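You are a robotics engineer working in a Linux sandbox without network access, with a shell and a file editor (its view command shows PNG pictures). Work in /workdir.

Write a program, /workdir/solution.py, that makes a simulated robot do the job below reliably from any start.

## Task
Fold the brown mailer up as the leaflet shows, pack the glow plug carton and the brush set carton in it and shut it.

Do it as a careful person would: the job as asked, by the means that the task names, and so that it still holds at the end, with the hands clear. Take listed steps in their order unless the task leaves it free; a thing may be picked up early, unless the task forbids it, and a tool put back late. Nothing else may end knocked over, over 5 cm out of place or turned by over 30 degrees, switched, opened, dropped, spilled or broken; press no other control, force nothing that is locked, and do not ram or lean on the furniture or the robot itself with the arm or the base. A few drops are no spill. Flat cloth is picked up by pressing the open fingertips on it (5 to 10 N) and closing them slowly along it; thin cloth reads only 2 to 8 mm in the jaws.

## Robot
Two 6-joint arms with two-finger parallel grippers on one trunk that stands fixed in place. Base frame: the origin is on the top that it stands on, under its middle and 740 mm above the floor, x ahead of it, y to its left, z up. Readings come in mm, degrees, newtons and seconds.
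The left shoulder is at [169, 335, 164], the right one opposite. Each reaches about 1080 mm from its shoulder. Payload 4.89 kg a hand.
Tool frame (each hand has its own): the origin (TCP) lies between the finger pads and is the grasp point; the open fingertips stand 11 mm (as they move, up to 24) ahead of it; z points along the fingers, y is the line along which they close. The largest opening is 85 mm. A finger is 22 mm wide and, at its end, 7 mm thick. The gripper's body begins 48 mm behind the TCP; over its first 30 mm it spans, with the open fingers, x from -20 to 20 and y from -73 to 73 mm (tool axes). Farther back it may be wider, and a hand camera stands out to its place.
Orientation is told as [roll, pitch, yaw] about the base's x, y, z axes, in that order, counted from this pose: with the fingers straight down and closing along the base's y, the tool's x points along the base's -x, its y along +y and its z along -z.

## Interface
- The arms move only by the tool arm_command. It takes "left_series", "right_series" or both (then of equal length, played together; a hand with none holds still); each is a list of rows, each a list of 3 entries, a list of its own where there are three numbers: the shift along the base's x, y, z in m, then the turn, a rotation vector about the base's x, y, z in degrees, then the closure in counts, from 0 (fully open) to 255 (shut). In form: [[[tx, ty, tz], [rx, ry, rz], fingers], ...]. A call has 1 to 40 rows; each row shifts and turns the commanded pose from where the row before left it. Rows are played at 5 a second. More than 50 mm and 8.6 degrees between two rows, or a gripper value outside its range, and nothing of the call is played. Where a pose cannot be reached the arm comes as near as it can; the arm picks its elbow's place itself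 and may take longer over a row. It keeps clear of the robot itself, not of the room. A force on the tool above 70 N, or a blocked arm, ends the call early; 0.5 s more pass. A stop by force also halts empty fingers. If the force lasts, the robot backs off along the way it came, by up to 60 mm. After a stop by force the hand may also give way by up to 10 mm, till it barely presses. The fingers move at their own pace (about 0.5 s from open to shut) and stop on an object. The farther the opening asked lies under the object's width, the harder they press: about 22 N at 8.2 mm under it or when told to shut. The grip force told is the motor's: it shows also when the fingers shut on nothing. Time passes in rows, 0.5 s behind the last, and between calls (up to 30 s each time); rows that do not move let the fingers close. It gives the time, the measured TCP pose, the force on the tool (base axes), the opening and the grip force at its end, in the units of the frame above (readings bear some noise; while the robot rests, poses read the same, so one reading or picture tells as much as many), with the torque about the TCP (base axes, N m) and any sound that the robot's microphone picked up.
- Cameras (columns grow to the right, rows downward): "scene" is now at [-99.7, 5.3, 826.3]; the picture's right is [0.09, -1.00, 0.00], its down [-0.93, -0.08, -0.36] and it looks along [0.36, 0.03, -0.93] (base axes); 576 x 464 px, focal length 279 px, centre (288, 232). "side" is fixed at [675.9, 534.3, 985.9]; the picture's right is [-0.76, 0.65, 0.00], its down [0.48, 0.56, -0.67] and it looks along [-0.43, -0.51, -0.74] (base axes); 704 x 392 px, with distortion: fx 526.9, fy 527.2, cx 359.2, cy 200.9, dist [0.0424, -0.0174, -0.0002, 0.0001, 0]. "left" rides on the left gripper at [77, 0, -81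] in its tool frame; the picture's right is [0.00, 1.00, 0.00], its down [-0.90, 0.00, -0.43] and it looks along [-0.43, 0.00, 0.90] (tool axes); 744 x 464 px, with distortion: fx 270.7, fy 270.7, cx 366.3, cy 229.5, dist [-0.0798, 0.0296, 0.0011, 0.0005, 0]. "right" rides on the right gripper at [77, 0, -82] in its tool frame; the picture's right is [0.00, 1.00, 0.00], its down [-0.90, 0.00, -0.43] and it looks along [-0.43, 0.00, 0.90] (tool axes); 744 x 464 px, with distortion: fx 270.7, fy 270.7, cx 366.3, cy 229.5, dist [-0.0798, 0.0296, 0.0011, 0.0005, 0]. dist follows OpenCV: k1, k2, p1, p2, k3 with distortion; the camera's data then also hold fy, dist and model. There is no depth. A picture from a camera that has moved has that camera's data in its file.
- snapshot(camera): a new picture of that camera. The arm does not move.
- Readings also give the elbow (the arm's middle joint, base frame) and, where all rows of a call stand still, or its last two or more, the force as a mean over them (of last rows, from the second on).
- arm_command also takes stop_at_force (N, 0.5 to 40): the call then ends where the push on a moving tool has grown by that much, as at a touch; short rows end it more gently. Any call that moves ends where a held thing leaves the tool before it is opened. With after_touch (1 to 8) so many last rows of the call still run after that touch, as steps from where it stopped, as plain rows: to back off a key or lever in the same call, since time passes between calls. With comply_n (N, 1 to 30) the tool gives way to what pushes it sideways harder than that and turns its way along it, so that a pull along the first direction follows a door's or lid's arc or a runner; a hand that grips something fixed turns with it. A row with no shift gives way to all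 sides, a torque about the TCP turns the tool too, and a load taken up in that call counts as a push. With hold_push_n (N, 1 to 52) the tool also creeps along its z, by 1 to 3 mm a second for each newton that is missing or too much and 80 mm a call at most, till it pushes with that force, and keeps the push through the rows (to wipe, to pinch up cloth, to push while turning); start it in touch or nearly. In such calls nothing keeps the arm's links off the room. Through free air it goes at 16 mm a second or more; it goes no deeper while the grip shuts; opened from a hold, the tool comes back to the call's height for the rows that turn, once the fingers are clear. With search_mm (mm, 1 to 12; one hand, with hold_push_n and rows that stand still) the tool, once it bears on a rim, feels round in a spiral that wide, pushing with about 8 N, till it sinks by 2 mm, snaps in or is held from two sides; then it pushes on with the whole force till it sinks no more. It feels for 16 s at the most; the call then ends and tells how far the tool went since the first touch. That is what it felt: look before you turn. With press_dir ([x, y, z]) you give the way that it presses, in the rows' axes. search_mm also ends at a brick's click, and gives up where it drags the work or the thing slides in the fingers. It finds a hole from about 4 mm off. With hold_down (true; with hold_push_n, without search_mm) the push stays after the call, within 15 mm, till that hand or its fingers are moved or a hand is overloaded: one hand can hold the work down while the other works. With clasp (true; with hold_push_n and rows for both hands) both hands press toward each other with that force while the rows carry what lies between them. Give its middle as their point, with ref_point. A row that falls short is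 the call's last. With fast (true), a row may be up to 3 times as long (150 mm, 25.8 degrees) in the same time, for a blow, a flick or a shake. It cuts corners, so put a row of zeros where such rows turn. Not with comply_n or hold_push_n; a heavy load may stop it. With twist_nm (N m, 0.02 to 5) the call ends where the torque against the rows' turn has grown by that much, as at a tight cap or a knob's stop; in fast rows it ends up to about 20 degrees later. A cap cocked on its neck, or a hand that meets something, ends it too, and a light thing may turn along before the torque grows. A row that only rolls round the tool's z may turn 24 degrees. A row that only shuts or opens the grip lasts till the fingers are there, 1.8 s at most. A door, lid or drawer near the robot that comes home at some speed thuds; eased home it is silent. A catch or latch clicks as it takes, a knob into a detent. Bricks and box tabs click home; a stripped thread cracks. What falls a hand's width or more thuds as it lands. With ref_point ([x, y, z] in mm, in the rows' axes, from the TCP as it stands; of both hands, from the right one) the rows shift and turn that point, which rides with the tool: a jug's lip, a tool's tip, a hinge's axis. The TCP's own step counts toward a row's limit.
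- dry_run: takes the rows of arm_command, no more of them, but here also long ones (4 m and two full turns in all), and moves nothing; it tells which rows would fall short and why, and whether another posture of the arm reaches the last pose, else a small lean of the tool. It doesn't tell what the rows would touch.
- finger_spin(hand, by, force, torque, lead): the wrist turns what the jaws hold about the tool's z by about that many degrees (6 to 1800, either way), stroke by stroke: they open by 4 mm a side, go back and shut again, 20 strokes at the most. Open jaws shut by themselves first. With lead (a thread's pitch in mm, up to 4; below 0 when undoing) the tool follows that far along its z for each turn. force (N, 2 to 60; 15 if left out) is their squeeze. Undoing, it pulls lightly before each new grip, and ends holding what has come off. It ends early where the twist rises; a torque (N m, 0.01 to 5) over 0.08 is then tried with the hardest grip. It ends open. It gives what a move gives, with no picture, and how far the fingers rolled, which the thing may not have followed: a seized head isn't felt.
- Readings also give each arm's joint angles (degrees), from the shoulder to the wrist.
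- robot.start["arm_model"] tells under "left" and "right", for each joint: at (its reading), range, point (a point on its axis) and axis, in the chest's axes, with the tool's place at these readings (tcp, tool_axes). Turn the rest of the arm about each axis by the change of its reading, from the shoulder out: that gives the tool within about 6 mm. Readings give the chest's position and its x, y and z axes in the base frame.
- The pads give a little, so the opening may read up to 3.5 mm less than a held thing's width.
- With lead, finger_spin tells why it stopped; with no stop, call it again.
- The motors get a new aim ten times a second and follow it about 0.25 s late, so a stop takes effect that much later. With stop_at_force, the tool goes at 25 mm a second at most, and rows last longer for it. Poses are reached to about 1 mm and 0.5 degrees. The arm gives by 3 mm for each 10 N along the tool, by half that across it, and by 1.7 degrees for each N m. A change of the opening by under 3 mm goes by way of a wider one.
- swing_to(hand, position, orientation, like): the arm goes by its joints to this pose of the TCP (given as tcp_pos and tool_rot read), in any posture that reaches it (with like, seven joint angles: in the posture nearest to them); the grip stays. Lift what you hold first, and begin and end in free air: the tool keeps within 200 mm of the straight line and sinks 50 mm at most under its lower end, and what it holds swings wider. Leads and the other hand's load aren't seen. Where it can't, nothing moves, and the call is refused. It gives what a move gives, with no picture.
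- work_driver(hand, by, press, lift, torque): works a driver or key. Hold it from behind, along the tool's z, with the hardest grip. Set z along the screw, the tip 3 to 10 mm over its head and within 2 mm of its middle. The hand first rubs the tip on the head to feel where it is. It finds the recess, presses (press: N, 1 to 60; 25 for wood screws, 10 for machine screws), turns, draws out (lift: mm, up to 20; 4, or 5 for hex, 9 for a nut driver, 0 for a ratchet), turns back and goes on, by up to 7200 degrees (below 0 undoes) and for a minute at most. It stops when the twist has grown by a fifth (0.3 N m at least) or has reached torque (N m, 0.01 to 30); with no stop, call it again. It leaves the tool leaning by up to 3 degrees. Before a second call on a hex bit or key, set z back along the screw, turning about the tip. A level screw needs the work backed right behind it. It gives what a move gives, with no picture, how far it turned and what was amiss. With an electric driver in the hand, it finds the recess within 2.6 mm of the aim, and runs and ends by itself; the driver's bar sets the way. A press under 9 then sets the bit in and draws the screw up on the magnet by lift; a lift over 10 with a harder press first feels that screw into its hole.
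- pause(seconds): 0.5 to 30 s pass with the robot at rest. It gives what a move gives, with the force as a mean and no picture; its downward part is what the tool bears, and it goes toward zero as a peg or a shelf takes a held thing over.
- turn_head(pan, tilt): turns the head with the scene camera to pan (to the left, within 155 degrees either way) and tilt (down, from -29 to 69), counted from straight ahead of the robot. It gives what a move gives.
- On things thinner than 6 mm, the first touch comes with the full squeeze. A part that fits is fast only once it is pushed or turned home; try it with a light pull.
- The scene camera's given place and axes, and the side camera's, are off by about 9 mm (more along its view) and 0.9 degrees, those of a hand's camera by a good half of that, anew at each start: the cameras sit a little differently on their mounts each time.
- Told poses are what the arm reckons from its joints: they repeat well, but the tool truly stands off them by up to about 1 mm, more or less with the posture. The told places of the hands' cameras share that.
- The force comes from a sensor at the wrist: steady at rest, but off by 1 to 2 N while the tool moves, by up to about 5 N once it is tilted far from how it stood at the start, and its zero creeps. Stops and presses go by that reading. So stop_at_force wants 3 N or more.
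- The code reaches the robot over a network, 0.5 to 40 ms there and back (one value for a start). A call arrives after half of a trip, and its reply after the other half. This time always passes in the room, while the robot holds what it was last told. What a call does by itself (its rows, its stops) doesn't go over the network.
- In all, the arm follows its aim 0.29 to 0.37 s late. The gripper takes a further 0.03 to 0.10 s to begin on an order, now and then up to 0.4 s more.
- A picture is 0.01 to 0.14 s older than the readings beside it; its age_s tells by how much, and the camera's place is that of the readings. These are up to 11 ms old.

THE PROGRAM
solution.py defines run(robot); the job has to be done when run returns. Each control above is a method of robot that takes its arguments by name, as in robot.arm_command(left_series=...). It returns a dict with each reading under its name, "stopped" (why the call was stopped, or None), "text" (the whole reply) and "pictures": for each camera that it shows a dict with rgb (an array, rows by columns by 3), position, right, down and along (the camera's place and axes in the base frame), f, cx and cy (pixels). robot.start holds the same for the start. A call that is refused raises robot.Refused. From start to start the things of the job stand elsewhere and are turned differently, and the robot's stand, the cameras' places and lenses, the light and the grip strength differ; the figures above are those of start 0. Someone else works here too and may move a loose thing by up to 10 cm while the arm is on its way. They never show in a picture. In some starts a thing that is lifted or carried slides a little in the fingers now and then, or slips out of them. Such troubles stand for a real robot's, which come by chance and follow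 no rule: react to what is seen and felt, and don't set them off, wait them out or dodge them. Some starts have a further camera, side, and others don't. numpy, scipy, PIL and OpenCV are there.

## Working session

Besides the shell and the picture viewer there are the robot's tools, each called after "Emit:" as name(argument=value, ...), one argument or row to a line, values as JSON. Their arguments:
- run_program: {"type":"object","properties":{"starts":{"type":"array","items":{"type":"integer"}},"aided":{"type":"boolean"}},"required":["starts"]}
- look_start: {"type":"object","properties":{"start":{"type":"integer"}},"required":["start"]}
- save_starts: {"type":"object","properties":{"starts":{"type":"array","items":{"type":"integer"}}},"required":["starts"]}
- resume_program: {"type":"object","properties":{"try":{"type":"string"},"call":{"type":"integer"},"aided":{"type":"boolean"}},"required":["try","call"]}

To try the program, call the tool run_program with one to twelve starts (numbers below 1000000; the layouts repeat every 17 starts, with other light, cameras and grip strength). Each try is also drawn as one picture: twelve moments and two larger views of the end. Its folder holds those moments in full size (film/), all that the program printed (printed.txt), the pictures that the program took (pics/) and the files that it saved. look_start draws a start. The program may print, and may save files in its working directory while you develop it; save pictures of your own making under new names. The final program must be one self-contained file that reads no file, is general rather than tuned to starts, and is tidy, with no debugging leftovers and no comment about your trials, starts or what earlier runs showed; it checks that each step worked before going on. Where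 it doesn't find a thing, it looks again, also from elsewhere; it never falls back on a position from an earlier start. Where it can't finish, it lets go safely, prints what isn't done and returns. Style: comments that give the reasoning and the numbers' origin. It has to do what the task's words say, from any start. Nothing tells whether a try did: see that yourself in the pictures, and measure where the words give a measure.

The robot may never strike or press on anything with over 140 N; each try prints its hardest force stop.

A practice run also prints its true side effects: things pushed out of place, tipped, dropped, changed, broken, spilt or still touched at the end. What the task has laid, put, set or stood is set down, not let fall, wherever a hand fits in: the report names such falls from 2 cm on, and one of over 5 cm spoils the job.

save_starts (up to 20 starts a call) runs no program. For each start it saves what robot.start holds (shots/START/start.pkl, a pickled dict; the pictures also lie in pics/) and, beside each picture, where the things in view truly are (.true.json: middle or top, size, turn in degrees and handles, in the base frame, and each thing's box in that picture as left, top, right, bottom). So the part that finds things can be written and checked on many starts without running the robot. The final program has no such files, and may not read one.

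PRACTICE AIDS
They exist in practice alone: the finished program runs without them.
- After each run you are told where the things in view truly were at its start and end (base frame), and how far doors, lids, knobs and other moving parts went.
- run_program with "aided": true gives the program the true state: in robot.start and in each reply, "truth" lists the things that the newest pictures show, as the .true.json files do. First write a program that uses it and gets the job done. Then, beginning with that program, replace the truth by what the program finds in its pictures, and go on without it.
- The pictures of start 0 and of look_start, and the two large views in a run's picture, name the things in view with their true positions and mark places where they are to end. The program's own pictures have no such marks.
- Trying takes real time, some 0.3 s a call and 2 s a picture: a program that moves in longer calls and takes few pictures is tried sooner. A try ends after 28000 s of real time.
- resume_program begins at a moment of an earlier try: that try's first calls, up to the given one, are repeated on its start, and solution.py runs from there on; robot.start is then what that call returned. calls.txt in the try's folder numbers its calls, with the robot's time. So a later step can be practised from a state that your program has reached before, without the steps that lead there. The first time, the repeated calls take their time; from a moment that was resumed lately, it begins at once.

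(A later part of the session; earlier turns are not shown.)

```bash
cd /workdir; cat src/a_geom.py src/b_arm.py
```

```text
import contextlib
import itertools
from collections import namedtuple

import cv2
import numpy as np
from scipy import ndimage, sparse
from scipy.sparse.csgraph import dijkstra
from scipy.spatial.transform import Rotation

# ---------------------------------------------------------------- geometry (mm, degrees)

HANDS = ('left', 'right')
OTHER = {'left': 'right', 'right': 'left'}
SIGN = {'left': 1, 'right': -1}
UP = np.array([0., 0., 1.])


def vec(*values):
    return np.array(values, float)


def sind(a):
    return np.sin(np.radians(a))


def cosd(a):
    return np.cos(np.radians(a))


def atand(y, x):
    return np.degrees(np.arctan2(y, x))


def wrap(a):
    return (a + 180) % 360 - 180


def dot(a, b):
    return np.einsum('...i,...i', a, b)


def norm(a):
    return np.sqrt(dot(a, a))


def heading(a):
    return np.stack([cosd(a), sind(a), np.zeros(np.shape(a))], -1)


def turn(rotvec):
    return Rotation.from_rotvec(rotvec, degrees=True).as_matrix()


def steps(first, last, most):
    """Evenly spaced values from first to last, at most `most` apart."""
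    return np.linspace(first, last, int(np.ceil(abs(last - first) / most)) + 1)


# A hand's pose: the TCP, the azimuth on which its camera stands, its lean from the vertical
# (a level vector, in degrees, towards where the wrist goes) and the opening.
Pose = namedtuple('Pose', 'tcp cam lean w')


def tool_axes(cam, lean):
    return turn(np.cross(UP, lean)) @ np.stack([heading(cam), heading(cam - 90), -UP], 1)


def tip_length(w):
    """How far the fingertips stand ahead of the TCP: they swing on links, 11 open to 24 shut."""
    return np.sqrt(57.15 ** 2 - (w / 2 - 5.6) ** 2) - 33.25


class Frame:
    """A frame on the table. With s = -1 its Y is mirrored, so one recipe serves both sides."""

    def __init__(self, x, y, angle, s=1):
        self.origin, self.angle, self.s = vec(x, y, 0), angle, s
        self.place = vec(x, y, angle)
        self.axes = np.stack([heading(angle), s * heading(angle + 90), UP], 1)

    def side(self, s):
        return Frame(*self.place, s)

    def world(self, points):
        return self.origin + np.asarray(points, float) @ self.axes.T

    def local(self, points):
        return (np.asarray(points, float) - self.origin) @ self.axes

    def tip(self, point, cam, w=0, lean=(0, 0), off=(0, 0)):
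        """The pose with the fingertips' middle, or the spot `off` from it (tool x, y), at point."""
        cam, lean = self.angle + self.s * cam, self.axes @ vec(*lean, 0)
        spot = vec(off[0], self.s * off[1], tip_length(w))
        return Pose(self.world(point) - tool_axes(cam, lean) @ spot, cam, lean, w)


HERE = np.zeros((1, 3))


def carried(places, points):
    """The points of a frame, for that frame at each of the places (x, y, angle)."""
    (x, y, angle), (u, v, z) = places.T[..., None], np.asarray(points, float).T
    return np.stack([x + u * cosd(angle) - v * sind(angle), y + u * sind(angle) + v * cosd(angle), z + 0 * x], -1)


def withdrawn(pose, by):
    """The pose drawn back along the fingers."""
    return pose._replace(tcp=pose.tcp - by * tool_axes(pose.cam, pose.lean)[:, 2])


def raised(pose, by):
    return pose._replace(tcp=pose.tcp + by * UP)


# ---------------------------------------------------------------- the mailer
# The blank as measured in pictures of it. Origin: middle of the base, X towards the lid.

CARD = 3.0
Panel = namedtuple('Panel', 'parent hinge azimuth outline')


def make_panels():
    def whole(half):
        return half + [(x, -y) for x, y in half[::-1]]

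    panels = {
        'base': Panel(None, None, None, whole([(-54, 90.5), (54, 90.5)])),
        'front': Panel('base', (-54, 0), 180, whole([(-119, 87), (-54, 87)])),
        'back': Panel('base', (54, 0), 0, whole([(54, 87), (119, 87)])),
        'lid': Panel('back', (119, 0), 0, whole([(119, 80), (224, 80)])),
        'tuck': Panel('lid', (224, 0), 0, whole([(224, 74.5), (270, 74.5), (282, 60)]))}
    ear = [(57.5, 87), (116.5, 87), (115, 113), (101, 137.5), (57.5, 137.5)]
    wing = [(122, 80), (125, 95), (134, 109), (146, 121.5), (165, 135), (198, 135), (217, 80)]
    for s in (1, -1):
        for name, parent, outline in (
                ('front ear', 'front', [(-x, y) for x, y in ear]),
                ('back ear', 'back', ear),
                ('wing', 'lid', wing),
                ('outer', 'base', [(-55.5, 90.5), (55.5, 90.5), (55.5, 155.5), (-55.5, 155.5)]),
                ('top', ('outer', s), [(-55.5, 155.5), (55.5, 155.5), (51.5, 162), (-51.5, 162)]),
                ('inner', ('top', s), [(-51.5, 162), (51.5, 162), (48.5, 225.5), (-48.5, 225.5)])):
            panels[name, s] = Panel(parent, (0, s * outline[0][1]), s * 90, [(x, s * y) for x, y in outline])
    return panels


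PANELS = make_panels()


def placed(folds):
    """Each panel's rotation and shift in the mailer's frame, for these fold angles."""
    places = {'base': (np.eye(3), np.zeros(3))}
    for name, panel in PANELS.items():
        if panel.parent:
            fold = turn(np.cross(heading(panel.azimuth), UP) * folds.get(name, 0))
            hinge = vec(*panel.hinge, CARD / 2)
            rotation, shift = places[panel.parent]
            places[name] = rotation @ fold, rotation @ (hinge - fold @ hinge) + shift
    return places


def rim_points(outline, spacing):
    """Points round a flat outline, and the outward normal at each."""
    points, normals = [], []
    corners = np.array([(*corner, 0) for corner in outline], float)
    for a, b in zip(corners, np.roll(corners, -1, 0)):
        count = int(np.ceil(norm(b - a) / spacing))
        normal = np.cross(b - a, UP) / norm(b - a)
        points += [a + (b - a) * (i + 0.5) / count for i in range(count)]
        normals += [normal * np.sign(normal @ (a - corners.mean(0)))] * count
    return np.array(points), np.array(normals)


def card_points(folds):
    """Corners and edge points of all panels, in the mailer's frame."""
    return np.vstack([np.vstack([rim_points(PANELS[name].outline, 45)[0], np.pad(PANELS[name].outline, ((0, 0), (0, 1)))])
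                      @ rotation.T + shift for name, (rotation, shift) in placed(folds).items()])
# ---------------------------------------------------------------- the arms' reach
# Link lengths as robot.start['arm_model'] gives them; the radii wrap the links.

ARM_BASE = vec(60, -420, 164)
LINK_RADII = vec(70, 60, 52, 58, 42, 42, 42, 42, 20, 20, 13, 13)
# What the robot's own guard keeps free round each link, as dry runs tell it.
GUARD = vec(28, 25, 25, 22, 18, 22, 0, -8, -8, -8, -8, -8)
GUARDS = np.maximum.outer(GUARD, GUARD)
MAST = (np.array([[(0, 0, 0), (-60, 0, 85), (-10, 0, 100)]], float),
        np.array([[(0, 0, 50), (25, 0, 85), (-165, 0, 700)]], float), vec(45, 30, 24))
Posture = namedtuple('Posture', 'pan elbow roll links')


def posture(hand, pose, places=HERE):
    """The arm's elbow-up posture for the pose, carried to each of the places; its links as capsules."""
    mirror = vec(1, -SIGN[hand], 1)
    axes = tool_axes(pose.cam, pose.lean)
    tcp, ahead, aside = np.moveaxis(carried(places, pose.tcp + np.array([0 * UP, axes[:, 2], axes[:, 0]])) * mirror, 1, 0)
    tz, tx = ahead - tcp, aside - tcp
    base, flange = ARM_BASE + 0 * tcp, tcp - 242 * tz
    d = flange - base
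    pan = atand(d[:, 1], d[:, 0]) - np.degrees(np.arcsin(np.minimum(1, 134 / norm(d[:, :2]))))
    out, across = heading(pan), heading(pan + 90)
    link = np.cross(tz, across)
    link /= norm(link)[:, None]
    wrist2 = flange - 100 * link
    wrist1 = wrist2 - 127 * across
    x, z = dot(wrist1 - base, out), (wrist1 - base)[:, 2]
    bend = np.degrees(np.arccos(np.clip((x * x + z * z - 425 ** 2 - 392 ** 2) / (2 * 425 * 392), -1, 1)))
    rise = (atand(x, z) - atand(392 * sind(bend), 425 + 392 * cosd(bend)))[:, None]
    elbow = base + 425 * (sind(rise) * out + cosd(rise) * UP)
    ty, half = np.cross(tz, tx), pose.w / 2
    knuckles, camera = tcp - 62 * tz, tcp - 90 * tz + 77 * tx
    ends = [(base - 164 * UP, base), (base, base + 150 * across),
            (base + 138 * across, elbow + 138 * across), (elbow, elbow + 150 * across),
            (elbow + 7 * across, wrist1), (wrist1 - 10 * across, wrist2),
            (wrist2 - 15 * link, flange), (flange - 15 * tz, tcp - 100 * tz),
            (knuckles - (42 + half / 4) * ty, knuckles + (42 + half / 4) * ty),
            (camera - 10 * ty, camera + 10 * ty),
            (tcp + half * ty + 10 * tz, tcp + (half + 15) * ty - 35 * tz),
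            (tcp - half * ty + 10 * tz, tcp - (half + 15) * ty - 35 * tz)]
    first, last = (np.stack(end, 1) * mirror for end in zip(*ends))
    roll = atand(dot(np.cross(tx, link), tz), -dot(link, tx))
    return Posture(-SIGN[hand] * pan, bend, roll, (first, last, LINK_RADII))


def gap(one, other, guard=0):
    """The least distance between two sets of capsules."""
    u, v = (one[1] - one[0])[:, :, None], (other[1] - other[0])[:, None]
    w = one[0][:, :, None] - other[0][:, None]
    uu, uv, vv, uw, vw = dot(u, u) + 1e-6, dot(u, v), dot(v, v) + 1e-6, dot(u, w), dot(v, w)
    t = np.clip((uv * vw - vv * uw) / (uu * vv - uv * uv + 1e-6), 0, 1)
    k = np.clip((uv * t + vw) / vv, 0, 1)
    t = np.clip((uv * k - uw) / uu, 0, 1)
    return (norm(w + t[..., None] * u - k[..., None] * v) - one[2][:, None] - other[2] - guard).min((1, 2))


def ball_gap(points, links):
    """The least distance between points and a set of capsules."""
    along, offset = (links[1] - links[0])[:, None], points[:, :, None] - links[0][:, None]
    share = np.clip(dot(offset, along) / dot(along, along), 0, 1)
    return (norm(offset - share[..., None] * along) - links[2]).min((1, 2))


# ---------------------------------------------------------------- moving the hands

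class Trouble(Exception):
    """A step did not go as meant."""


def blend(a, b, t):
    """The lean turns along with the camera, so that what the hand carries stays level."""
    cam = a.cam + (b.cam - a.cam) * t
    lean = sum(share * turn((cam - pose.cam) * UP) @ pose.lean for pose, share in ((a, 1 - t), (b, t)))
    return Pose(a.tcp + (b.tcp - a.tcp) * t, cam, lean, b.w)


def rotation_between(a, b):
    return Rotation.from_matrix(tool_axes(b.cam, b.lean) @ tool_axes(a.cam, a.lean).T).as_rotvec(degrees=True)


def unwound(hand, pose):
    """The wrist cannot roll the camera through the way the arm points: count it from there."""
    pan = posture(hand, pose).pan[0]
    return pose._replace(cam=pan + (pose.cam - pan) % 360)


def sampled(hand, way, step, swing):
    """The poses along a way, no more than step mm and swing degrees apart."""
    way = [unwound(hand, pose) for pose in way]
    path = []
    for a, b in zip(way, way[1:]):
        turned = 50 * max(norm(rotation_between(blend(a, b, t), blend(a, b, t + 0.02))) for t in (0, 0.98))
        count = int(max(1, np.ceil(max(norm(b.tcp - a.tcp) / step, turned / swing) - 1e-6)))
        path += [blend(a, b, i / count) for i in range(1, count + 1)]
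    return path


class Hands:
    def __init__(self, robot):
        self.robot, self.reading = robot, robot.start
        self.heard = ''
        self.opening = {h: 0 if self.reading[h + '_finger_force'] > 5 else self.width(h) for h in HANDS}
        self.aim = {h: self.pose(h) for h in HANDS}

    def width(self, hand):
        return self.reading[hand + '_gripper_width']

    def force(self, hand):
        return vec(*self.reading[hand + '_force'])

    def axes(self, hand):
        told = Rotation.from_euler('xyz', self.reading[hand + '_tool_rot'], degrees=True)
        return told.as_matrix() @ np.diag([-1., 1, -1])

    def pose(self, hand):
        axes = self.axes(hand)
        back = -axes[:, 2]
        level = vec(back[0], back[1], 0)
        lean = level * atand(norm(level), back[2]) / max(norm(level), 1e-9)
        camera = turn(-np.cross(UP, lean)) @ axes[:, 0]
        return Pose(vec(*self.reading[hand + '_tcp_pos']), atand(camera[1], camera[0]), lean, self.opening[hand])

    def fingertips(self, hand):
        return self.pose(hand).tcp + tip_length(self.width(hand)) * self.axes(hand)[:, 2]

    def series(self, hand, path):
        """Rows count from the last aim, from which a loaded arm gives way."""
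        return {hand + '_series': [[((pose.tcp - last.tcp) / 1000).tolist(), rotation_between(last, pose).tolist(),
                                    int(round(255 * max(0, 1 - pose.w / 85.2)))]
                                   for last, pose in zip([self.aim[hand], *path], path)]}

    def can(self, hand, *way):
        """Whether the robot's own check lets the hand go this way."""
        path = sampled(hand, [self.aim[hand], *way], 110, 25)
        return 'would fall short' not in self.robot.dry_run(**self.series(hand, path[:40]))['text']

    def play(self, hand, path, **options):
        self.reading = self.robot.arm_command(**self.series(hand, path), **options)
        self.heard += self.reading['text']
        self.opening[hand] = path[-1].w
        self.aim[hand] = path[-1]
        stopped = self.reading['stopped']
        if stopped or 'measured one' in self.reading['text']:
            # Both arms now count from where they stand, so a hand that was pressing must press anew.
            pressed, self.aim = self.aim[OTHER[hand]], {h: self.pose(h) for h in HANDS}
            if norm(pressed.tcp - self.aim[OTHER[hand]].tcp) > 2.5:
                self.play(OTHER[hand], [pressed])
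        return stopped

    def move(self, hand, *way, step=45, swing=8.2):
        """Go through the poses. A call also ends when something comes off the fingers, or at a jolt
        in the hand that holds the work down: then go on."""
        path = sampled(hand, [self.aim[hand], *way], step, swing)
        for _ in range(8):
            part, path = path[:40], path[40:]
            stopped = self.play(hand, part)
            if 'out of reach' in self.reading['text'] and norm(self.pose(hand).tcp - part[-1].tcp) > 12:
                raise Trouble(f'the {hand} arm fell short')
            if stopped:
                if 'left the tool' not in stopped and f'({OTHER[hand]} hand)' not in stopped:
                    raise Trouble(f'the {hand} arm was stopped: {stopped}')
                here = self.pose(hand)
                nearest = int(np.argmin([norm(pose.tcp - here.tcp) for pose in part]))
                path = sampled(hand, [here, part[nearest]], step, swing) + part[nearest + 1:] + path
            if not path:
                return
        raise Trouble(f'the {hand} arm keeps stopping')

    def weigh(self, hand, pose, **pace):
        """Go to the pose and read the force there: rows that stand still give it as a mean."""
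        self.move(hand, pose, pose, pose, pose, **pace)
        return self.force(hand)

    def feel(self, hand, pose, force):
        """Go slowly towards the pose; True if the hand touched something on the way."""
        path = sampled(hand, [self.aim[hand], pose], 5, 8.2)
        return bool(self.play(hand, path, stop_at_force=force))

    def grip(self, hand, w):
        self.move(hand, self.aim[hand]._replace(w=w))

    def settle(self, hand):
        """For a hand in free air: count from where it is, which takes out any lasting lag."""
        self.aim[hand] = self.pose(hand)

    def wait(self, seconds):
        self.reading = self.robot.pause(seconds=seconds)
```

```bash
cd /workdir; cat src/c_moves.py
```

```text
# ---------------------------------------------------------------- the hand movements of each fold
# All are given in the mailer's frame, with the working hand on its +Y side.

# A crease springs back to 0.6 of the angle at which it was held for some seconds, so each is
# held at about 152 degrees to stand square afterwards. Only the tuck is spared that: the lid has
# no latch and stays shut by the friction of the tuck, which must keep its spring.
DWELL = 6
STANDING = {'front': 90, 'back': 91, 'tuck': 15}
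EARS = ('back ear', 'front ear')
FLAP = ('outer', 'top', 'inner')
OPEN = {'lid': -25, 'tuck': 58}
EDGE = {'front': 65, 'tuck': 58}


def rest_pose(hand):
    """Out of the other arm's way, looking back at the work: the mat, not the brown floor, is then behind it."""
    return Pose(vec(410, SIGN[hand] * 320, 335), -SIGN[hand] * 120, 50 * heading(SIGN[hand] * 60), 0)


def second_view(hand, middle):
    """Over the blank with the camera turned half round from rest: the two pictures tell its mount's error."""
    return Pose(vec(np.clip(middle[0] + 40, 270, 330), middle[1] / 2 + SIGN[hand] * 50, 310), SIGN[hand] * 90, 0 * UP, 0)


def idle_poses(hand):
    """At rest, or swung outwards so that the other arm can reach in beside this one's foot."""
    s = SIGN[hand]
    return [rest_pose(hand)] + [Pose(vec(60, s * 420, 380) + 370 * heading(s * a), s * (a + 200), 0 * UP, 0) for a in (0, 55, 110)]


def against(f, panel, folds, point, cam, lean=(0, 0)):
    """The shut fingertips (22 x 14 mm) laid against the outside of a panel, at this flat point."""
    rotation, shift = placed(folds)[panel]
    outward = -rotation[:, 2]
    along = outward @ tool_axes(cam, vec(*lean, 0))
    reach = 11 * abs(along[0]) + 7 * abs(along[1]) + 12 * max(0, along[2])
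    return f.tip(rotation @ vec(*point, 0) + shift + reach * outward, cam, 0, lean)


def edge_pose(f, panel, y, cam, u, a=0):
    """The side of the shut fingertips at u from the hinge of a panel's free edge that stands at angle a."""
    hinge, azimuth = {'front': (-54, 180), 'tuck': (224, 0)}[panel]
    out = heading(azimuth)
    point = vec(hinge, y, CARD / 2) + (u * cosd(a) + 0.5 * sind(a)) * out + (u * sind(a) - 0.5 * cosd(a)) * UP
    return f.tip(point, cam, 0, a / 5 * out[:2], off=(-11 * np.sign(cosd(cam - azimuth)), 0))


# The blank's inner corners, where a fingertip cannot slide off, and the way into each.
NOOKS = (((236, 82.5), 225), ((67.5, 145.5), 225), ((-67.5, 145.5), 315))


def push_way(f, nook, direction, length, cam):
    """Shoving the flat blank by an inner corner, the fingertips just clear of the table."""
    spot, inward = vec(*nook[0], 1.2), heading(nook[1])
    start = f.tip(spot - 9 * inward, cam)
    return [raised(start, 40), start, f.tip(spot, cam), f.tip(spot + length * heading(direction), cam)]


def edge_hold(f, panel, y):
    """On the base, in line with the push on that edge, leaning away from it."""
    return f.tip((30, y, CARD), 90, 0, (8, 0)) if panel == 'front' else f.tip((20, y, CARD), 90, 0, (-10, 0))


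def corner_hold(f, cam):
    """On the base's far corner, the fingers wide apart so that the mailer cannot turn under them."""
    return f.tip((25, -62, CARD), cam, 75, (6, 0))


def flap_hold(f, y):
    """On the far side flap, beyond the ears, so that the lid can lie over the base."""
    return f.tip((0, y, CARD), -90, 72, (0, (y + 205) * -0.6))


def slope(panel, folds):
    """The angle between the table and the front wall or the tuck."""
    return sum(folds.get(name, 0) for name in {'front': ('front',), 'tuck': ('back', 'lid', 'tuck')}[panel])


def pinch_pose(f, panel, folds, y, cam, slant, r=24, w=0, aside=0):
    """Pinching the front wall or the tuck at this slant, r from its crease; aside counts outwards."""
    rotation, shift = placed(folds)[panel]
    crease = rotation @ vec(PANELS[panel].hinge[0], y, CARD / 2) + shift
    out = heading(PANELS[panel].azimuth)
    tips = crease + (r * cosd(slant) + aside * sind(slant)) * out + (r * sind(slant) - aside * cosd(slant)) * UP
    return f.tip(tips, cam, w, (90 - slant) * out[:2])


def catch_way(f, panel, folds, y, cam=90):
    """Down over the panel's free edge. If the panel lies low, the outer finger gets under it and draws it up."""
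    slant = np.clip(slope(panel, folds), 62, 110)
    low = EDGE[panel] * sind(max(0, slant - slope(panel, folds)))
    closing = [pinch_pose(f, panel, folds, y, cam, slant, 24 + t * low / 3.5, t * (38 + low / 3), t * 0.55 * low)
               for t in (1, 0.75, 0.5, 0.25, 0)]
    return [withdrawn(closing[0], 65), *closing]


def carry_pose(f, back, cam, r=24):
    """Holding the tuck, with lid and back wall stretched in line at this angle."""
    return pinch_pose(f, 'tuck', {'back': back}, 0, cam, np.interp(back, (0, 28, 80, 115), (62, 88, 92, 104)), r)


def back_sweep(f, cam):
    """The fingertip starts near the tuck's end and climbs: friction then lifts the card instead of
    buckling it. Once the lid is clear of the knuckles it slides down to the wall itself."""
    def at(a, r):
        return against(f, 'back', {'back': a}, (54 + r, 10), cam)
    there = [raised(at(38, 192), 130)] + [at(a, min(204, 177 + 0.4 * a)) for a in steps(38, 128, 7.5)]
    there += [at(128, 150), at(128, 100), at(130, 50), at(145, 50), at(170, 50)]
    back = [at(140, 50), at(128, 50), at(126, 200)] + [at(a, 204) for a in steps(118, 78, 8)]
    return there, back + [raised(back[-1], 60)]


def front_sweep(f, cam):
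    def at(a):
        return against(f, 'front', {'front': a}, (-54 - max(50, 64 - a / 4), 60), cam, (-15, 6))
    start = f.tip((-134, 60, 7), cam, 0, (-15, 6))
    there = [withdrawn(start, 90), start] + [at(a) for a in steps(22, 161, 10)]
    return there, [at(a) for a in (135, 115, 95, 75)] + [withdrawn(at(70), 60)]


def ear_sweep(f, ear, first=-35):
    """Squaring the walls has bent the ears outwards, the back one to behind the wing, so for that one
    the hand lies low at first."""
    def at(a):
        x, lean = (80, (np.interp(a, (-30, 30), (0, -18)), np.interp(a, (-20, 45), (55, 42)))) if ear == 'back ear' else (-80, (-8, 25))
        return against(f, (ear, 1), {**STANDING, (ear, 1): a}, (x, np.interp(a, (-35, 20), (134, 127))), 180, lean)
    there = [at(a) for a in steps(first - 18, 153, 12)]
    return [withdrawn(there[0], 70), *there], [at(a) for a in (135, 115, 95, 75)] + [withdrawn(at(70), 70)]


def wing_sweep(f):
    lean = (-32, 35)

    def at(a):
        return against(f, ('wing', 1), {**STANDING, ('wing', 1): a}, (164, 122), 180, lean)
    start = f.tip((88, 130, 112), 180, 0, lean)
    there = [withdrawn(start, 90), start] + [at(a) for a in steps(-20, 153, 12)]
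    return there, [at(a) for a in (135, 115, 95, 75)] + [withdrawn(at(70), 70)]


def clamp_pose(f, z=CARD, w=0, tilt=0):
    """Pinching the front wall down at its foot; tilt rocks the mailer about its far side."""
    arm = vec(0, 40.5, z)
    return f.tip(vec(-54, -90.5, 0) + turn(vec(tilt, 0, 0)) @ arm, -90, w, (0, -tilt))


def clamp_way(f):
    """In from the front, where the knuckles pass the tuck."""
    return [f.tip((-90, -50, 130), -90, 32), f.tip((-75, -50, 82), -90, 32), clamp_pose(f, 76, 32), clamp_pose(f, 8, 32)]


def roll_way(f):
    """One finger raises the side flap, tips it over the ears and draws it down inside, the other
    backing the wall. It keeps its place on the card: dragged inwards, a fingertip folds up."""
    def at(y, z, w=30, lean=20, back=7):
        return f.tip((-20, y, z), 180, w, (-6, lean), off=(0, -w / 2 - back))

    def about(y, z, a, r):
        """The spot r from the hinge (y, z) on the outside of card that stands at angle a."""
        return y + r * cosd(a) + 1.5 * sind(a), z + r * sind(a) - 1.5 * cosd(a)
    enter = [at(245, 110, 0), at(245, 13, 0), at(219, 13, 0)]
    rise = [at(83 + 136 * cosd(a), 136 * sind(a) - 20, 0 if a < 35 else 30) for a in steps(16, 65, 7)]
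    rise += [at(*about(90.5, 1.5, a, r)) for a, r in ((72, 108), (80, 103), (88, 100))]
    tip = [at(*about(90.5, 66.5, a, 34), 30, 29 - a / 10) for a in steps(100, 160, 15)]
    tip += [at(*about(84, 67, a, 20.5), w, lean, 0)
            for a, w, lean in ((170, 30, 12), (185, 30, 12), (200, 30, 11), (215, 30, 9), (232, 30, 6))]
    home = [lock_pose(f, 42, 30, 10, 81), lock_pose(f, 34, 34, 22, 80), lock_pose(f, 26, 34, 35, 80)]
    home += [lock_pose(f, z, w, 35, y) for z, w, y in ((26, 27, 83), (27.5, 20, 85), (29, 13, 86.5), (31, 0, 87.3))]
    return enter, rise, tip, home


def lock_pose(f, z, w, lean=35, y=87.3):
    """Astride the side wall, leaning so far that the palm meets its top before the fingertips meet the base."""
    return f.tip((-21 + 1.5 * lean, y, z), 180, w, (-lean, 0))


def nudge_way(f):
    """A fingertip behind the wing rocks the back wall forward: it then settles at its most upright."""
    return [f.tip((x, 108, z), 180) for x, z in ((105, 215), (105, 135), (56, 135), (100, 135), (100, 215))]


def rim_hold(f):
    """On the outer half of the far side wall's top, outside the wing's path."""
    return f.tip((5, -92, 68), -90, 0, (0, -15), off=(-3, 0))


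def opening_way(f, folds, y):
    """Holding the tuck, pull the lid back and bend the tuck forward at once; then ease both."""
    def at(lid, tuck):
        return pinch_pose(f, 'tuck', {'back': 89, 'lid': lid}, y, 90, 89 + lid + tuck)
    return ([at(*a) for a in np.linspace((folds['lid'], folds['tuck']), (-62, 110), 9)],
            [at(*a) for a in np.linspace((-55, 100), (-27, 64), 4)])


def fork_pose(f, lid, tuck, w=38, hinge=(53, 66.5)):
    """Fingers astride the lid's front corner: one sets the lid's angle, one the tuck's."""
    lean = np.interp(lid, (0, 55, 80), (24, -8, 0))
    corner = vec(*hinge) + 105 * vec(-sind(lid), cosd(lid))
    normals = np.array([(cosd(a), sind(a)) for a in (lid, lid + tuck)])
    across = normals @ vec(cosd(lean), -sind(lean))
    x, z = np.linalg.solve(normals, normals @ corner + CARD / 2 - across * vec(w, -w) / 2)
    return f.tip((x, 0, z), 90, w, (lean, 0))


Carton = namedtuple('Carton', 'name colour size')
CARTONS = (Carton('glow plug carton', 'yellow', (110, 52, 18)), Carton('brush set carton', 'blue', (78, 48, 19)))


def carton_grasp(f, carton, cam, lean, shut=False):
    """Across the carton's width, the fingertips 7 mm over the table; f has X along the carton."""
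    open_ = f.tip((0, 0, 7 + 11 * sind(abs(lean))), cam, carton.size[1], (lean, 0))
    return open_._replace(w=0 if shut else carton.size[1] + 24)


def carton_corners(carton):
    return vec(*carton.size) * vec((1, 1, 0), (1, -1, 0), (-1, -1, 0), (-1, 1, 0)) / 2


def carton_shove(f, carton, direction, length, cam, lean):
    """The shut fingers push through the carton's middle."""
    ahead = heading(direction)
    touch = -(abs(ahead) @ carton.size / 2 + 9) * ahead + (5 + 11 * sind(norm(lean))) * UP
    start, end = (f.tip(touch + by * ahead, cam, 0, lean) for by in (-12, length))
    return [raised(start, 45), start, end, raised(f.tip(touch + (length - 12) * ahead, cam, 0, lean), 45)]


def pack_pose(f, carton, cam):
    """Holding the carton along the box with its underside at the table's level."""
    return f.tip((0, 0, 7), cam, carton.size[1])._replace(w=0)


# What each step asks of the arms, for the planner: the holding hand's pose, and telling poses of
# the working hand, each with the folds that the mailer has then.

def edge_needs(f, folds, panel, y, cam):
    poses = [(edge_pose(f, panel, y, cam, EDGE[panel] + beyond, a), {**folds, panel: max(a, 20)}) for beyond, a in ((8, 0), (0, 80))]
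    return edge_hold(f, panel, y), poses


def front_edge_needs(f, folds, y, cam):
    return edge_needs(f, folds, 'front', y, cam)


def tuck_edge_needs(f, folds, y, cam):
    return edge_needs(f, folds, 'tuck', y, cam)


def front_needs(f, folds, holding_cam, cam):
    there = front_sweep(f, cam)[0]
    return corner_hold(f, holding_cam), [(there[1], folds), (there[-1], {**folds, 'front': 154})]


def back_needs(f, folds, y, cam):
    there = back_sweep(f, cam)[0]
    poses = [(there[-1], 154), (there[13], 128), (there[1], 60)] + [(carry_pose(f, a, cam), a) for a in (80, 115)]
    return flap_hold(f, y), [(catch_way(f, 'tuck', folds, 0, cam)[1], {**folds, 'back': 15})] + [(pose, {**folds, 'back': a}) for pose, a in poses]


def side_needs(f, folds):
    enter, rise, tip, home = roll_way(f)
    poses = [way[i] for way in (ear_sweep(f, EARS[0])[0], ear_sweep(f, EARS[1])[0], wing_sweep(f)[0]) for i in (1, 9, -1)]
    poses += [tip[4], home[0], lock_pose(f, 1, 0)]
    return clamp_pose(f), [(pose, folds) for pose in poses] + [(pose, {**folds, ('outer', 1): a}) for pose, a in ((enter[1], 12), (rise[4], 45))]


def open_needs(f, folds, y):
    there = opening_way(f, folds, y)[0]
    return rim_hold(f), [(there[0], folds), (there[-1], {**folds, 'lid': -62, 'tuck': 110})]


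def shut_needs(f, folds):
    return rim_hold(f), [(fork_pose(f, lid, 115), {**folds, 'lid': lid, 'tuck': 115}) for lid in (0, 55, 80)]


def handle_needs(f, folds, panel, y):
    return None, [(pose, folds) for pose in catch_way(f, panel, folds, y)[3::-3]] + [(withdrawn(catch_way(f, panel, folds, y)[-1], 70), folds)]


def front_handle_needs(f, folds, y):
    return handle_needs(f, folds, 'front', y)


def tuck_handle_needs(f, folds, y):
    return handle_needs(f, folds, 'tuck', y)


# The front wall has a thumb notch in its middle.
OPTIONS = {front_edge_needs: [(y, cam) for y in (28, -28, 58, -58) for cam in (180, 0)],
           tuck_edge_needs: [(y, cam) for y in (0, 42, -42) for cam in (0, 180)],
           front_needs: [(holding_cam, cam) for holding_cam in (0, 180) for cam in (90, 180)],
           back_needs: [(y, cam) for y in (-205, -175) for cam in (90, -90)],
           side_needs: [()], open_needs: [(25,)], shut_needs: [()],
           front_handle_needs: [(26,), (-26,), (58,), (-58,)], tuck_handle_needs: [(0,), (40,), (-40,)]}
```

```bash
cd /workdir; cat src/f_job.py
```

```text
# ---------------------------------------------------------------- the job

RAISED, SQUARE = 13, 83


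class Job:
    def __init__(self, robot):
        self.robot, self.hands = robot, Hands(robot)
        self.frame, self.planner, self.trying = None, None, None
        self.folds, self.errors = dict.fromkeys(FOLDS, 0), np.zeros(18)
        self.cartons, self.packed, self.locked = {}, [], set()

    # ------------------------------------------------------------ looking

    def view(self, camera):
        picture = self.robot.snapshot(camera=camera)['pictures'][camera]
        links = [posture(hand, self.hands.pose(hand)).links for hand in HANDS] + [MAST]
        links = [np.concatenate([part[i][0] if i < 2 else part[i] for part in links]) for i in range(3)]
        return View(camera, picture, links, self.errors.reshape(3, 6)[CAMERAS.index(camera)])

    def views_from_above(self):
        views = []
        for hand in HANDS:
            self.travel(hand, second_view(hand, self.frame.world((60, 0, 0))), (310, 380))
            views.append(self.view(hand))
            self.retire(hand)
        return views

    def spot_cartons(self, views):
        """Note the places of the cartons that these pictures show; returns those cartons."""
        found = {carton: carton_in(views, carton, self.planner.room.inside > -15) for carton in CARTONS if carton not in self.packed}
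        found = {carton: place for carton, place in found.items() if place is not None}
        self.cartons.update(found)
        return found

    def seek(self, carton):
        """Look for a carton with all cameras, swinging the arms aside in turn till it shows."""
        for i in range(4):
            for hand in sorted(HANDS, key=lambda hand: self.hands.pose(hand).tcp[2]):
                self.retire(hand, idle_poses(hand)[i])
            found = self.spot_cartons([self.view(camera) for camera in CAMERAS])
            if carton in found:
                break
        for hand in HANDS:
            self.retire(hand)
        if carton not in found and carton not in self.spot_cartons(self.views_from_above()):
            raise Trouble(f'the {carton.name} was not found')

    def look(self):
        """With both hands at rest: find the mailer's place and folds anew."""
        views = [self.view(camera) for camera in CAMERAS]
        found = mailer_in(views, self.frame.place, self.folds, self.errors)
        if not found:
            views += self.views_from_above()
            found = mailer_in(views, self.frame.place, self.folds, self.errors)
        self.robot.keep(views, self.folds, self.frame, found, mailer_in.stats)
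        if not found:
            raise Trouble('the mailer cannot be made out')
        # A flat panel's outline hardly changes with a few degrees, so an untouched crease counts as flat.
        self.frame = Frame(*found[0])
        self.folds = {name: a if self.folds[name] or abs(a) > RAISED else 0 for name, a in found[1].items()}
        self.spot_cartons(views)

    def confirm(self, hand):
        """Just before this hand comes down on the mailer: make sure that it still lies where it did."""
        found = mailer_in([self.view('scene'), self.view(OTHER[hand])], self.frame.place, self.folds, self.errors)
        if found and effort(self.frame.place, found[0]) > 9:
            raise Trouble('the mailer has been moved')

    def footprint(self, carton):
        return filled(Frame(*self.cartons[carton]).world(carton_corners(carton)))

    def blank(self):
        """The part of the plan that the mailer covers."""
        return np.any([filled(self.frame.world(np.pad(PANELS[name].outline, ((0, 0), (0, 1))) @ rotation.T + shift))
                       for name, (rotation, shift) in placed(self.folds).items()], 0)

    def arrange(self, handled=None):
        """Tell the planner what is in the way: of the mailer, or else of the carton that is handled."""
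        self.planner.room.arrange([self.footprint(carton) for carton in self.cartons if carton != handled],
                                  handled and self.blank())

    def survey(self):
        """Find the table, the things on it and the cameras' errors."""
        hands = self.hands
        self.robot.turn_head(pan=0, tilt=69)
        views = [self.view('scene')]
        for hand in HANDS:
            here = hands.pose(hand)
            hands.move(hand, here._replace(tcp=vec(*here.tcp[:2], 380)))
        for hand in sorted(HANDS, key=lambda hand: -SIGN[hand] * hands.pose(hand).tcp[1]):
            hands.move(hand, raised(rest_pose(hand), 50), rest_pose(hand))
        views += [self.view(camera) for camera in CAMERAS]
        room = Room(views)
        self.frame, self.planner = Frame(*blank_in(views, room.inside > 0)), Planner(room)
        self.spot_cartons(views)
        room.furnish(views, np.any([self.blank(), *map(self.footprint, self.cartons)], 0))
        views += self.views_from_above()
        place, self.errors = calibrated(views, self.frame.place)
        self.frame = Frame(*place)
        self.robot.keep(views, self.folds, self.frame, (place, self.folds), calibrated.n)
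        self.spot_cartons(views)
        for carton in CARTONS:
            if carton not in self.cartons:
                self.seek(carton)
        room.furnish(views[:4], np.any([self.blank(), *map(self.footprint, self.cartons)], 0))

    # ------------------------------------------------------------ getting about

    def travel(self, hand, pose, heights=(275, 350, 440), laden=False):
        hands = self.hands
        hands.settle(hand)
        points = self.frame.world(card_points(self.folds))
        routes = self.planner.routes(hand, hands.pose(hand), pose, hands.pose(OTHER[hand]), points[points[:, 2] > 12], heights, laden)
        way = next((way for way in routes if hands.can(hand, *way)), None)
        if way:
            hands.move(hand, *way)
        if norm(hands.pose(hand).tcp - pose.tcp) > 6:
            raise Trouble(f'the {hand} arm finds no way to where it should go')

    def resting(self, hand, pose=None):
        return norm(self.hands.pose(hand).tcp - (pose or rest_pose(hand)).tcp) < 10

    def retire(self, hand, pose=None):
        if not self.resting(hand, pose):
            self.travel(hand, pose or rest_pose(hand))

    def hold(self, hand, pose, force, draw=0 * UP):
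        """Press the work down, drawing it sideways with the force `draw` only: the table's friction
        is a third of the load. The arm gives 1 mm for 3 N, so it goes on pressing while the other works."""
        hands = self.hands
        self.travel(hand, withdrawn(pose, 100))
        self.confirm(hand)
        free = hands.weigh(hand, withdrawn(pose, 15))
        hands.move(hand, *[raised(pose, z) for z in steps(4, -2, 1.5)])
        for share in (0.5, 0.8, 1, 1):
            surplus = hands.force(hand) - free - share * (force * UP - draw)
            hands.weigh(hand, hands.aim[hand]._replace(tcp=hands.aim[hand].tcp + np.clip(surplus / (4, 4, 3.2), -4, 4)), step=1.5)
        if (hands.force(hand) - free)[2] < force / 2:
            raise Trouble('the holding hand met nothing')

    def let_go(self, hand):
        self.hands.move(hand, withdrawn(self.hands.pose(hand), 100))
        self.retire(hand)

    def clear_hands(self):
        """After a mishap: open the fingers, draw back along them and go to rest."""
        hands = self.hands
        for hand in sorted(HANDS, key=lambda hand: abs(hands.force(hand)[2])):
            hands.settle(hand)
            pose = hands.pose(hand)
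            if pose.tcp[2] < 240:
                pose = pose._replace(w=max(hands.width(hand) + 12, 30) if hands.width(hand) > 1 else 0)
                with contextlib.suppress(Trouble):
                    hands.move(hand, pose, withdrawn(pose, 90), step=20)
        # An arm that has come too near the other is only let go on when that one has made room.
        for i, hand in itertools.product((0, 0, 2, 0), HANDS):
            with contextlib.suppress(Trouble):
                if not all(map(self.resting, HANDS)):
                    self.retire(hand, idle_poses(hand)[i])

    def prepare(self, step, then=None):
        """Slide the mailer to a fit place for the step, if need be. Returns the way to do it."""
        for _ in range(4):
            step = step._replace(folds=dict(self.folds))
            way = self.planner.ways(step, self.frame)[0]
            if way.margin >= ENOUGH:
                break
            panel, handle = ('front', front_handle_needs) if self.folds['front'] > RAISED else ('tuck', tuck_handle_needs)
            slide = slope(panel, self.folds) > RAISED and self.planner.slide(handle, step, then, self.frame)
            if not slide:
                break
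            self.trying = (handle, *slide[0][1:])
            self.slide(panel, *slide)
            self.look()
        print(step.needs.__name__, way, self.frame.place)
        self.trying = (step.needs, *way[1:])
        if way.margin < -3:
            raise Trouble('no place was found where the arms can do the next step')
        return way.hand, self.frame.side(way.s), way.option

    def pinch(self, hand, way):
        """Close on a panel. Returns by how much the fingers were held off, which later poses must add."""
        hands = self.hands
        self.travel(hand, way[0])
        hands.move(hand, *way[1:], way[-1], step=20)
        if not 1.5 < hands.width(hand) < 9:
            raise Trouble('the fingers did not close on the card')
        return hands.pose(hand).tcp - way[-1].tcp

    def release(self, hand):
        free = self.hands.aim[hand]._replace(w=30)
        self.hands.move(hand, free, free, withdrawn(free, 70), step=25)

    def slide(self, panel, grip, places):
        hands, hand = self.hands, grip.hand
        print('slide', grip, np.array(places).round().tolist())

        def way(place):
            return catch_way(Frame(*place, grip.s), panel, self.folds, *grip.option)
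        lift = max(0, self.pinch(hand, way(places[0]))[2])
        path = [place for a, b in zip(places, places[1:]) for place in between(a, b, int(effort(a, b) / 22) + 2)[1:]]
        hands.move(hand, *[raised(way(place)[-1], lift + 1) for place in (places[0], *path)], step=30)
        hands.move(hand, raised(way(places[-1])[-1], lift))
        self.release(hand)
        self.frame = Frame(*places[-1])
        self.retire(hand)

    # ------------------------------------------------------------ the cartons

    def reach(self, hand, idle, poses):
        """Bring the hand to the first of these low poses, if it can go through them all."""
        try:
            self.retire(OTHER[hand], idle)
            self.travel(hand, poses[0], (150, 90, 275, 350))
        except Trouble:
            return False
        return self.hands.can(hand, *poses[1:])

    def grasp(self, carton, grasp):
        """From just above the carton: look whether it is still there, go down and close on it."""
        hands, hand, before = self.hands, grasp.hand, self.cartons[carton]
        place = carton_in([self.view(hand)], carton, norm(PLAN - before * (1, 1, 0)) < 70)
        print('hover', before, place)
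        if place is None:
            return False
        place[2] = before[2] + wrap(2 * (place[2] - before[2])) / 2
        if effort(before, place) > 40:
            return False
        pose = carton_grasp(Frame(*place), carton, grasp.cam, grasp.lean)
        hands.move(hand, raised(pose, 30))
        if not hands.feel(hand, pose, 8):
            hands.grip(hand, 0)
            if abs(hands.width(hand) - carton.size[1] + 1) < 5:
                return True
        hands.move(hand, hands.aim[hand]._replace(w=pose.w), raised(pose, 45))
        return False

    def pick(self, carton, suits):
        """Take the carton up with a grasp that suits, first shoving it to where that can be done."""
        hands = self.hands
        for _ in range(6):
            self.arrange(carton)
            place = self.cartons[carton]
            grasps, worth = self.planner.grasps(carton, place[None])
            fit = (grasps[i] for i in np.argsort(-worth[:, 0]) if worth[i, 0] > 0 and suits(grasps[i]))
            for grasp in itertools.islice(fit, 3):
                pose = carton_grasp(Frame(*place), carton, grasp.cam, grasp.lean)
                print('grasp', carton.name, place, grasp.hand, grasp.idle.tcp, grasp[2:], worth.max())
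                if self.reach(grasp.hand, grasp.idle, [raised(pose, 45), pose]):
                    if self.grasp(carton, grasp):
                        return grasp
                    break
            else:
                hand, _, poses = next((nudge for nudge in self.planner.nudges(carton, place)[:5] if self.reach(*nudge)), (None,) * 3)
                if not hand:
                    break
                print('nudge', carton.name, place, hand, poses[2].tcp - poses[1].tcp)
                hands.move(hand, *poses[1:], step=15)
            self.seek(carton)
        raise Trouble(f'the {carton.name} could not be picked up')

    def park(self, carton):
        """Put the carton out of the blank's way, where it is easily picked up again."""
        hands = self.hands
        self.arrange(carton)
        while aloofness(self.cartons[carton]) < 0 or self.planner.grasps(carton, self.cartons[carton][None])[1].max() < 10:
            grasp = self.pick(carton, lambda grasp: self.planner.parking(carton, grasp) is not None)
            hand, spot = grasp.hand, self.planner.parking(carton, grasp)
            print('park', spot)
            down = carton_grasp(Frame(*spot), carton, grasp.cam, grasp.lean, shut=True)
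            hands.move(hand, raised(hands.aim[hand], 30))
            self.travel(hand, raised(down, 30), (0, 130, 275), laden=True)
            hands.move(hand, raised(down, 0.5), step=15)
            hands.grip(hand, carton.size[1] + 24)
            hands.move(hand, raised(hands.pose(hand), 45))
            self.cartons[carton] = spot
            self.retire(hand)
            self.retire(OTHER[hand])
            self.look()
            self.arrange(carton)

    # ------------------------------------------------------------ the walls

    def lift_edge(self, panel, needs, then=None, top=80):
        """Press a fingertip's side against the card's edge and take it up by friction."""
        hands, length = self.hands, EDGE[panel]
        hand, f, (y, cam) = self.prepare(Step(needs, None), then)
        first = max(0, slope(panel, self.folds) - 2)

        def at(u, a=first):
            return edge_pose(f, panel, y, cam, u, a)
        outward = at(1).tcp - at(0).tcp
        self.hold(OTHER[hand], edge_hold(f, panel, y), 35, 5.5 * outward * vec(1, 1, 0))
        self.travel(hand, raised(at(length + 8), 100))
        free = hands.weigh(hand, raised(at(length + 8), 12))
        hands.move(hand, raised(at(length + 8), 3), step=5)
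        if (hands.weigh(hand, at(length + 8), step=1.5) - free)[2] > 4:
            raise Trouble(f'the fingers came down on the {panel} instead of beside it')
        u = length - 1.5
        for _ in range(7):
            push = (hands.weigh(hand, at(u), step=5) - free) @ outward
            if push > 10:
                break
            u -= min((12.5 - push) / 2.8, 3)
        else:
            raise Trouble(f'the edge of the {panel} was not felt')
        u += (push - 13) / 2.8
        hands.move(hand, *[at(u - 1.5 * a / top, 0.96 * a) for a in (3, 7, 12, 18, *steps(25, top, 7.5)) if a > first])
        hands.wait(2)
        hands.move(hand, at(length + 8, top - 12), at(length + 20, 48), raised(at(length + 20, 48), 40), step=20)
        self.folds[panel] = 38
        self.retire(hand)
        self.let_go(OTHER[hand])

    def sweep(self, hand, there, back):
        self.travel(hand, there[0])
        self.hands.move(hand, there[1])
        self.hands.move(hand, *there[2:], step=25)
        self.hands.wait(DWELL)
        self.robot.snapshot(camera='scene')
        self.hands.move(hand, *back, step=30)

    def square_front(self, then):
        hand, f, (holding_cam, cam) = self.prepare(Step(front_needs, None), then)
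        self.hold(OTHER[hand], corner_hold(f, holding_cam), 32)
        self.sweep(hand, *front_sweep(f, cam))
        self.folds.update({'front': STANDING['front'], ('front ear', 1): -32, ('front ear', -1): -32})
        self.retire(hand)
        self.let_go(OTHER[hand])

    def square_back(self):
        """The tuck is the handle by which lid and back wall are drawn up, till a finger can get behind them."""
        hands = self.hands
        hand, f, (y, cam) = self.prepare(Step(back_needs, None), Step(side_needs, STANDING))
        self.hold(OTHER[hand], flap_hold(f, y), 32)
        if self.folds['back'] < 50:
            way = catch_way(f, 'tuck', self.folds, 0, cam)
            r = 24 + 1.5 - self.pinch(hand, way) @ tool_axes(way[-1].cam, way[-1].lean)[:, 2]
            first = self.folds['back'] + 0.6 * self.folds['lid']
            hands.move(hand, *[carry_pose(f, a, cam, r) for a in steps(first, 115, 7.5)])
            hands.wait(3)
            hands.move(hand, *[carry_pose(f, a, cam, r) for a in steps(107, 64, 9)])
            self.release(hand)
            self.folds.update(back=62, lid=0, tuck=STANDING['tuck'])
        self.sweep(hand, *back_sweep(f, cam))
        self.folds.update({'back': STANDING['back'], ('back ear', 1): -34, ('back ear', -1): -34})
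        self.retire(hand)
        self.let_go(OTHER[hand])

    def first_edge(self):
        """The flat blank has no handle yet: it is shoved until one of its two ends can be lifted."""
        edges = [Step(needs, dict(self.folds)) for needs in (front_edge_needs, tuck_edge_needs)]
        for _ in range(5):
            front, tuck = (self.planner.ways(step, self.frame)[0].margin for step in edges)
            push = max(tuck, front) < ENOUGH and self.planner.push(self.frame, edges)
            if not push:
                break
            hand, way = push
            print('push', hand, self.frame.local(way[2].tcp), way[3].tcp - way[2].tcp)
            self.travel(hand, way[0])
            self.hands.move(hand, *way[1:], raised(way[-1], 40), step=12)
            self.retire(hand)
            self.look()
        self.lift_edge(*(('tuck', tuck_edge_needs) if tuck >= min(front, ENOUGH) else ('front', front_edge_needs)))

    def next_wall(self):
        """Do what the front and back walls still lack; False if they stand."""
        front, tuck = slope('front', self.folds), slope('tuck', self.folds)
        if self.folds['back'] >= SQUARE:
            return False
        if max(front, tuck) <= RAISED:
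            self.first_edge()
        elif front <= RAISED:
            self.lift_edge('front', front_edge_needs, Step(front_needs, {**self.folds, 'front': 38}))
        elif front < SQUARE and self.folds['back'] < 30:
            self.square_front(Step(tuck_edge_needs if tuck <= RAISED else back_needs, {**self.folds, 'front': 88}))
        elif tuck <= RAISED:
            self.lift_edge('tuck', tuck_edge_needs, Step(back_needs, {**self.folds, 'tuck': 38}))
        else:
            self.square_back()
        return True

    def persist(self, advance, tries):
        """Go on with a stage until it has nothing left to do, looking after every move."""
        for _ in range(tries):
            self.trying = None
            try:
                if not advance():
                    return
                self.planner.barred = []
            except Trouble as trouble:
                print('mishap:', trouble)
                self.planner.barred.append(self.trying)
                self.clear_hands()
            self.look()
        raise Trouble('too many attempts failed')

    # ------------------------------------------------------------ the sides

    def close_side(self, sides):
        hands = self.hands
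        hand, f, _ = self.prepare(Step(side_needs, None, sides))
        holder, way = OTHER[hand], clamp_way(f)
        self.travel(holder, way[0])
        hands.move(holder, *way[1:], step=25)
        hands.grip(holder, 0)
        hands.move(holder, clamp_pose(f, 8), clamp_pose(f, -2), step=4)
        for ear in EARS:
            if self.folds[ear, f.s] < SQUARE:
                self.sweep(hand, *ear_sweep(f, ear, self.folds[ear, f.s]))
            self.folds[ear, f.s] = 90
        self.roll(hand, f)
        self.folds.update({(name, f.s): 90 for name in FLAP})
        self.sweep(hand, *wing_sweep(f))
        self.folds['wing', f.s] = 90
        self.retire(hand)
        hands.move(holder, clamp_pose(f, 8), *way[::-1], step=25)
        self.retire(holder)
        self.look()
        return f.s

    def roll(self, hand, f):
        hands, holder = self.hands, OTHER[hand]
        enter, rise, tip, home = roll_way(f)
        hands.move(holder, clamp_pose(f, 8), clamp_pose(f, 8, 0, 8), step=4, swing=2)
        self.robot.snapshot(camera='scene')
        self.travel(hand, enter[0])
        hands.move(hand, *enter[1:], step=20)
        hands.move(holder, clamp_pose(f, 8), clamp_pose(f, -4), step=4, swing=2)
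        hands.move(hand, *rise, step=20)
        hands.move(hand, *tip, step=10)
        self.robot.snapshot(camera='scene')
        hands.heard = ''
        hands.move(hand, *home[:3], step=10, swing=5)
        hands.move(hand, *home[3:], step=1.5)
        self.robot.snapshot(camera='scene')
        for z, step in ((12, 4), (6, 2), (1, 2)):
            hands.move(hand, lock_pose(f, z, 0), step=step)
        print('clicks', hands.heard.count('click'))
        hands.move(hand, lock_pose(f, 16, 0), lock_pose(f, 16, 30), lock_pose(f, 45, 30, 15), lock_pose(f, 100, 30, 6))
        if hands.heard.count('click') < 2:
            self.robot.snapshot(camera='scene')
            raise Trouble('no click')

    # ------------------------------------------------------------ packing and shutting

    def open_lid(self):
        hands = self.hands
        hand, f, (y,) = self.prepare(Step(open_needs, None), Step(shut_needs, {**self.folds, **OPEN}))
        self.hold(OTHER[hand], rim_hold(f), 22)
        self.pinch(hand, catch_way(f, 'tuck', self.folds, y))
        there, back = opening_way(f, self.folds, y)
        hands.move(hand, *there, step=15)
        hands.wait(DWELL)
        self.robot.snapshot(camera='scene')
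        hands.move(hand, *back, step=15)
        self.release(hand)
        self.folds.update(OPEN)
        self.retire(hand)
        self.let_go(OTHER[hand])

    def pack(self, carton):
        hands, f = self.hands, self.frame

        def best_pose(hand):
            poses = [pack_pose(f, carton, cam) for cam in (90, -90)]
            return max((self.planner.free_margin(hand, [pose, raised(pose, 95)])[0], i, pose) for i, pose in enumerate(poses))[::2]
        grasp = self.pick(carton, lambda grasp: grasp.lean == 0 and best_pose(grasp.hand)[0] > 0)
        hand, pose = grasp.hand, best_pose(grasp.hand)[1]
        self.retire(OTHER[hand])
        floor = CARD + sum(other.size[2] for other in self.packed)
        over = raised(pose, 90)
        hands.move(hand, raised(hands.aim[hand], 45))
        self.travel(hand, over._replace(tcp=over.tcp - 45 * f.axes[:, 0]), (over.tcp[2], 275), laden=True)
        hands.move(hand, over, raised(pose, 45), step=20)
        print('touch', hands.feel(hand, raised(pose, floor), 5))
        self.robot.snapshot(camera='scene')
        hands.grip(hand, carton.size[1] + 7)
        hands.move(hand, over._replace(w=carton.size[1] + 7), step=20)
        self.view(hand)
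        self.packed.append(carton)
        del self.cartons[carton]
        self.retire(hand)
```

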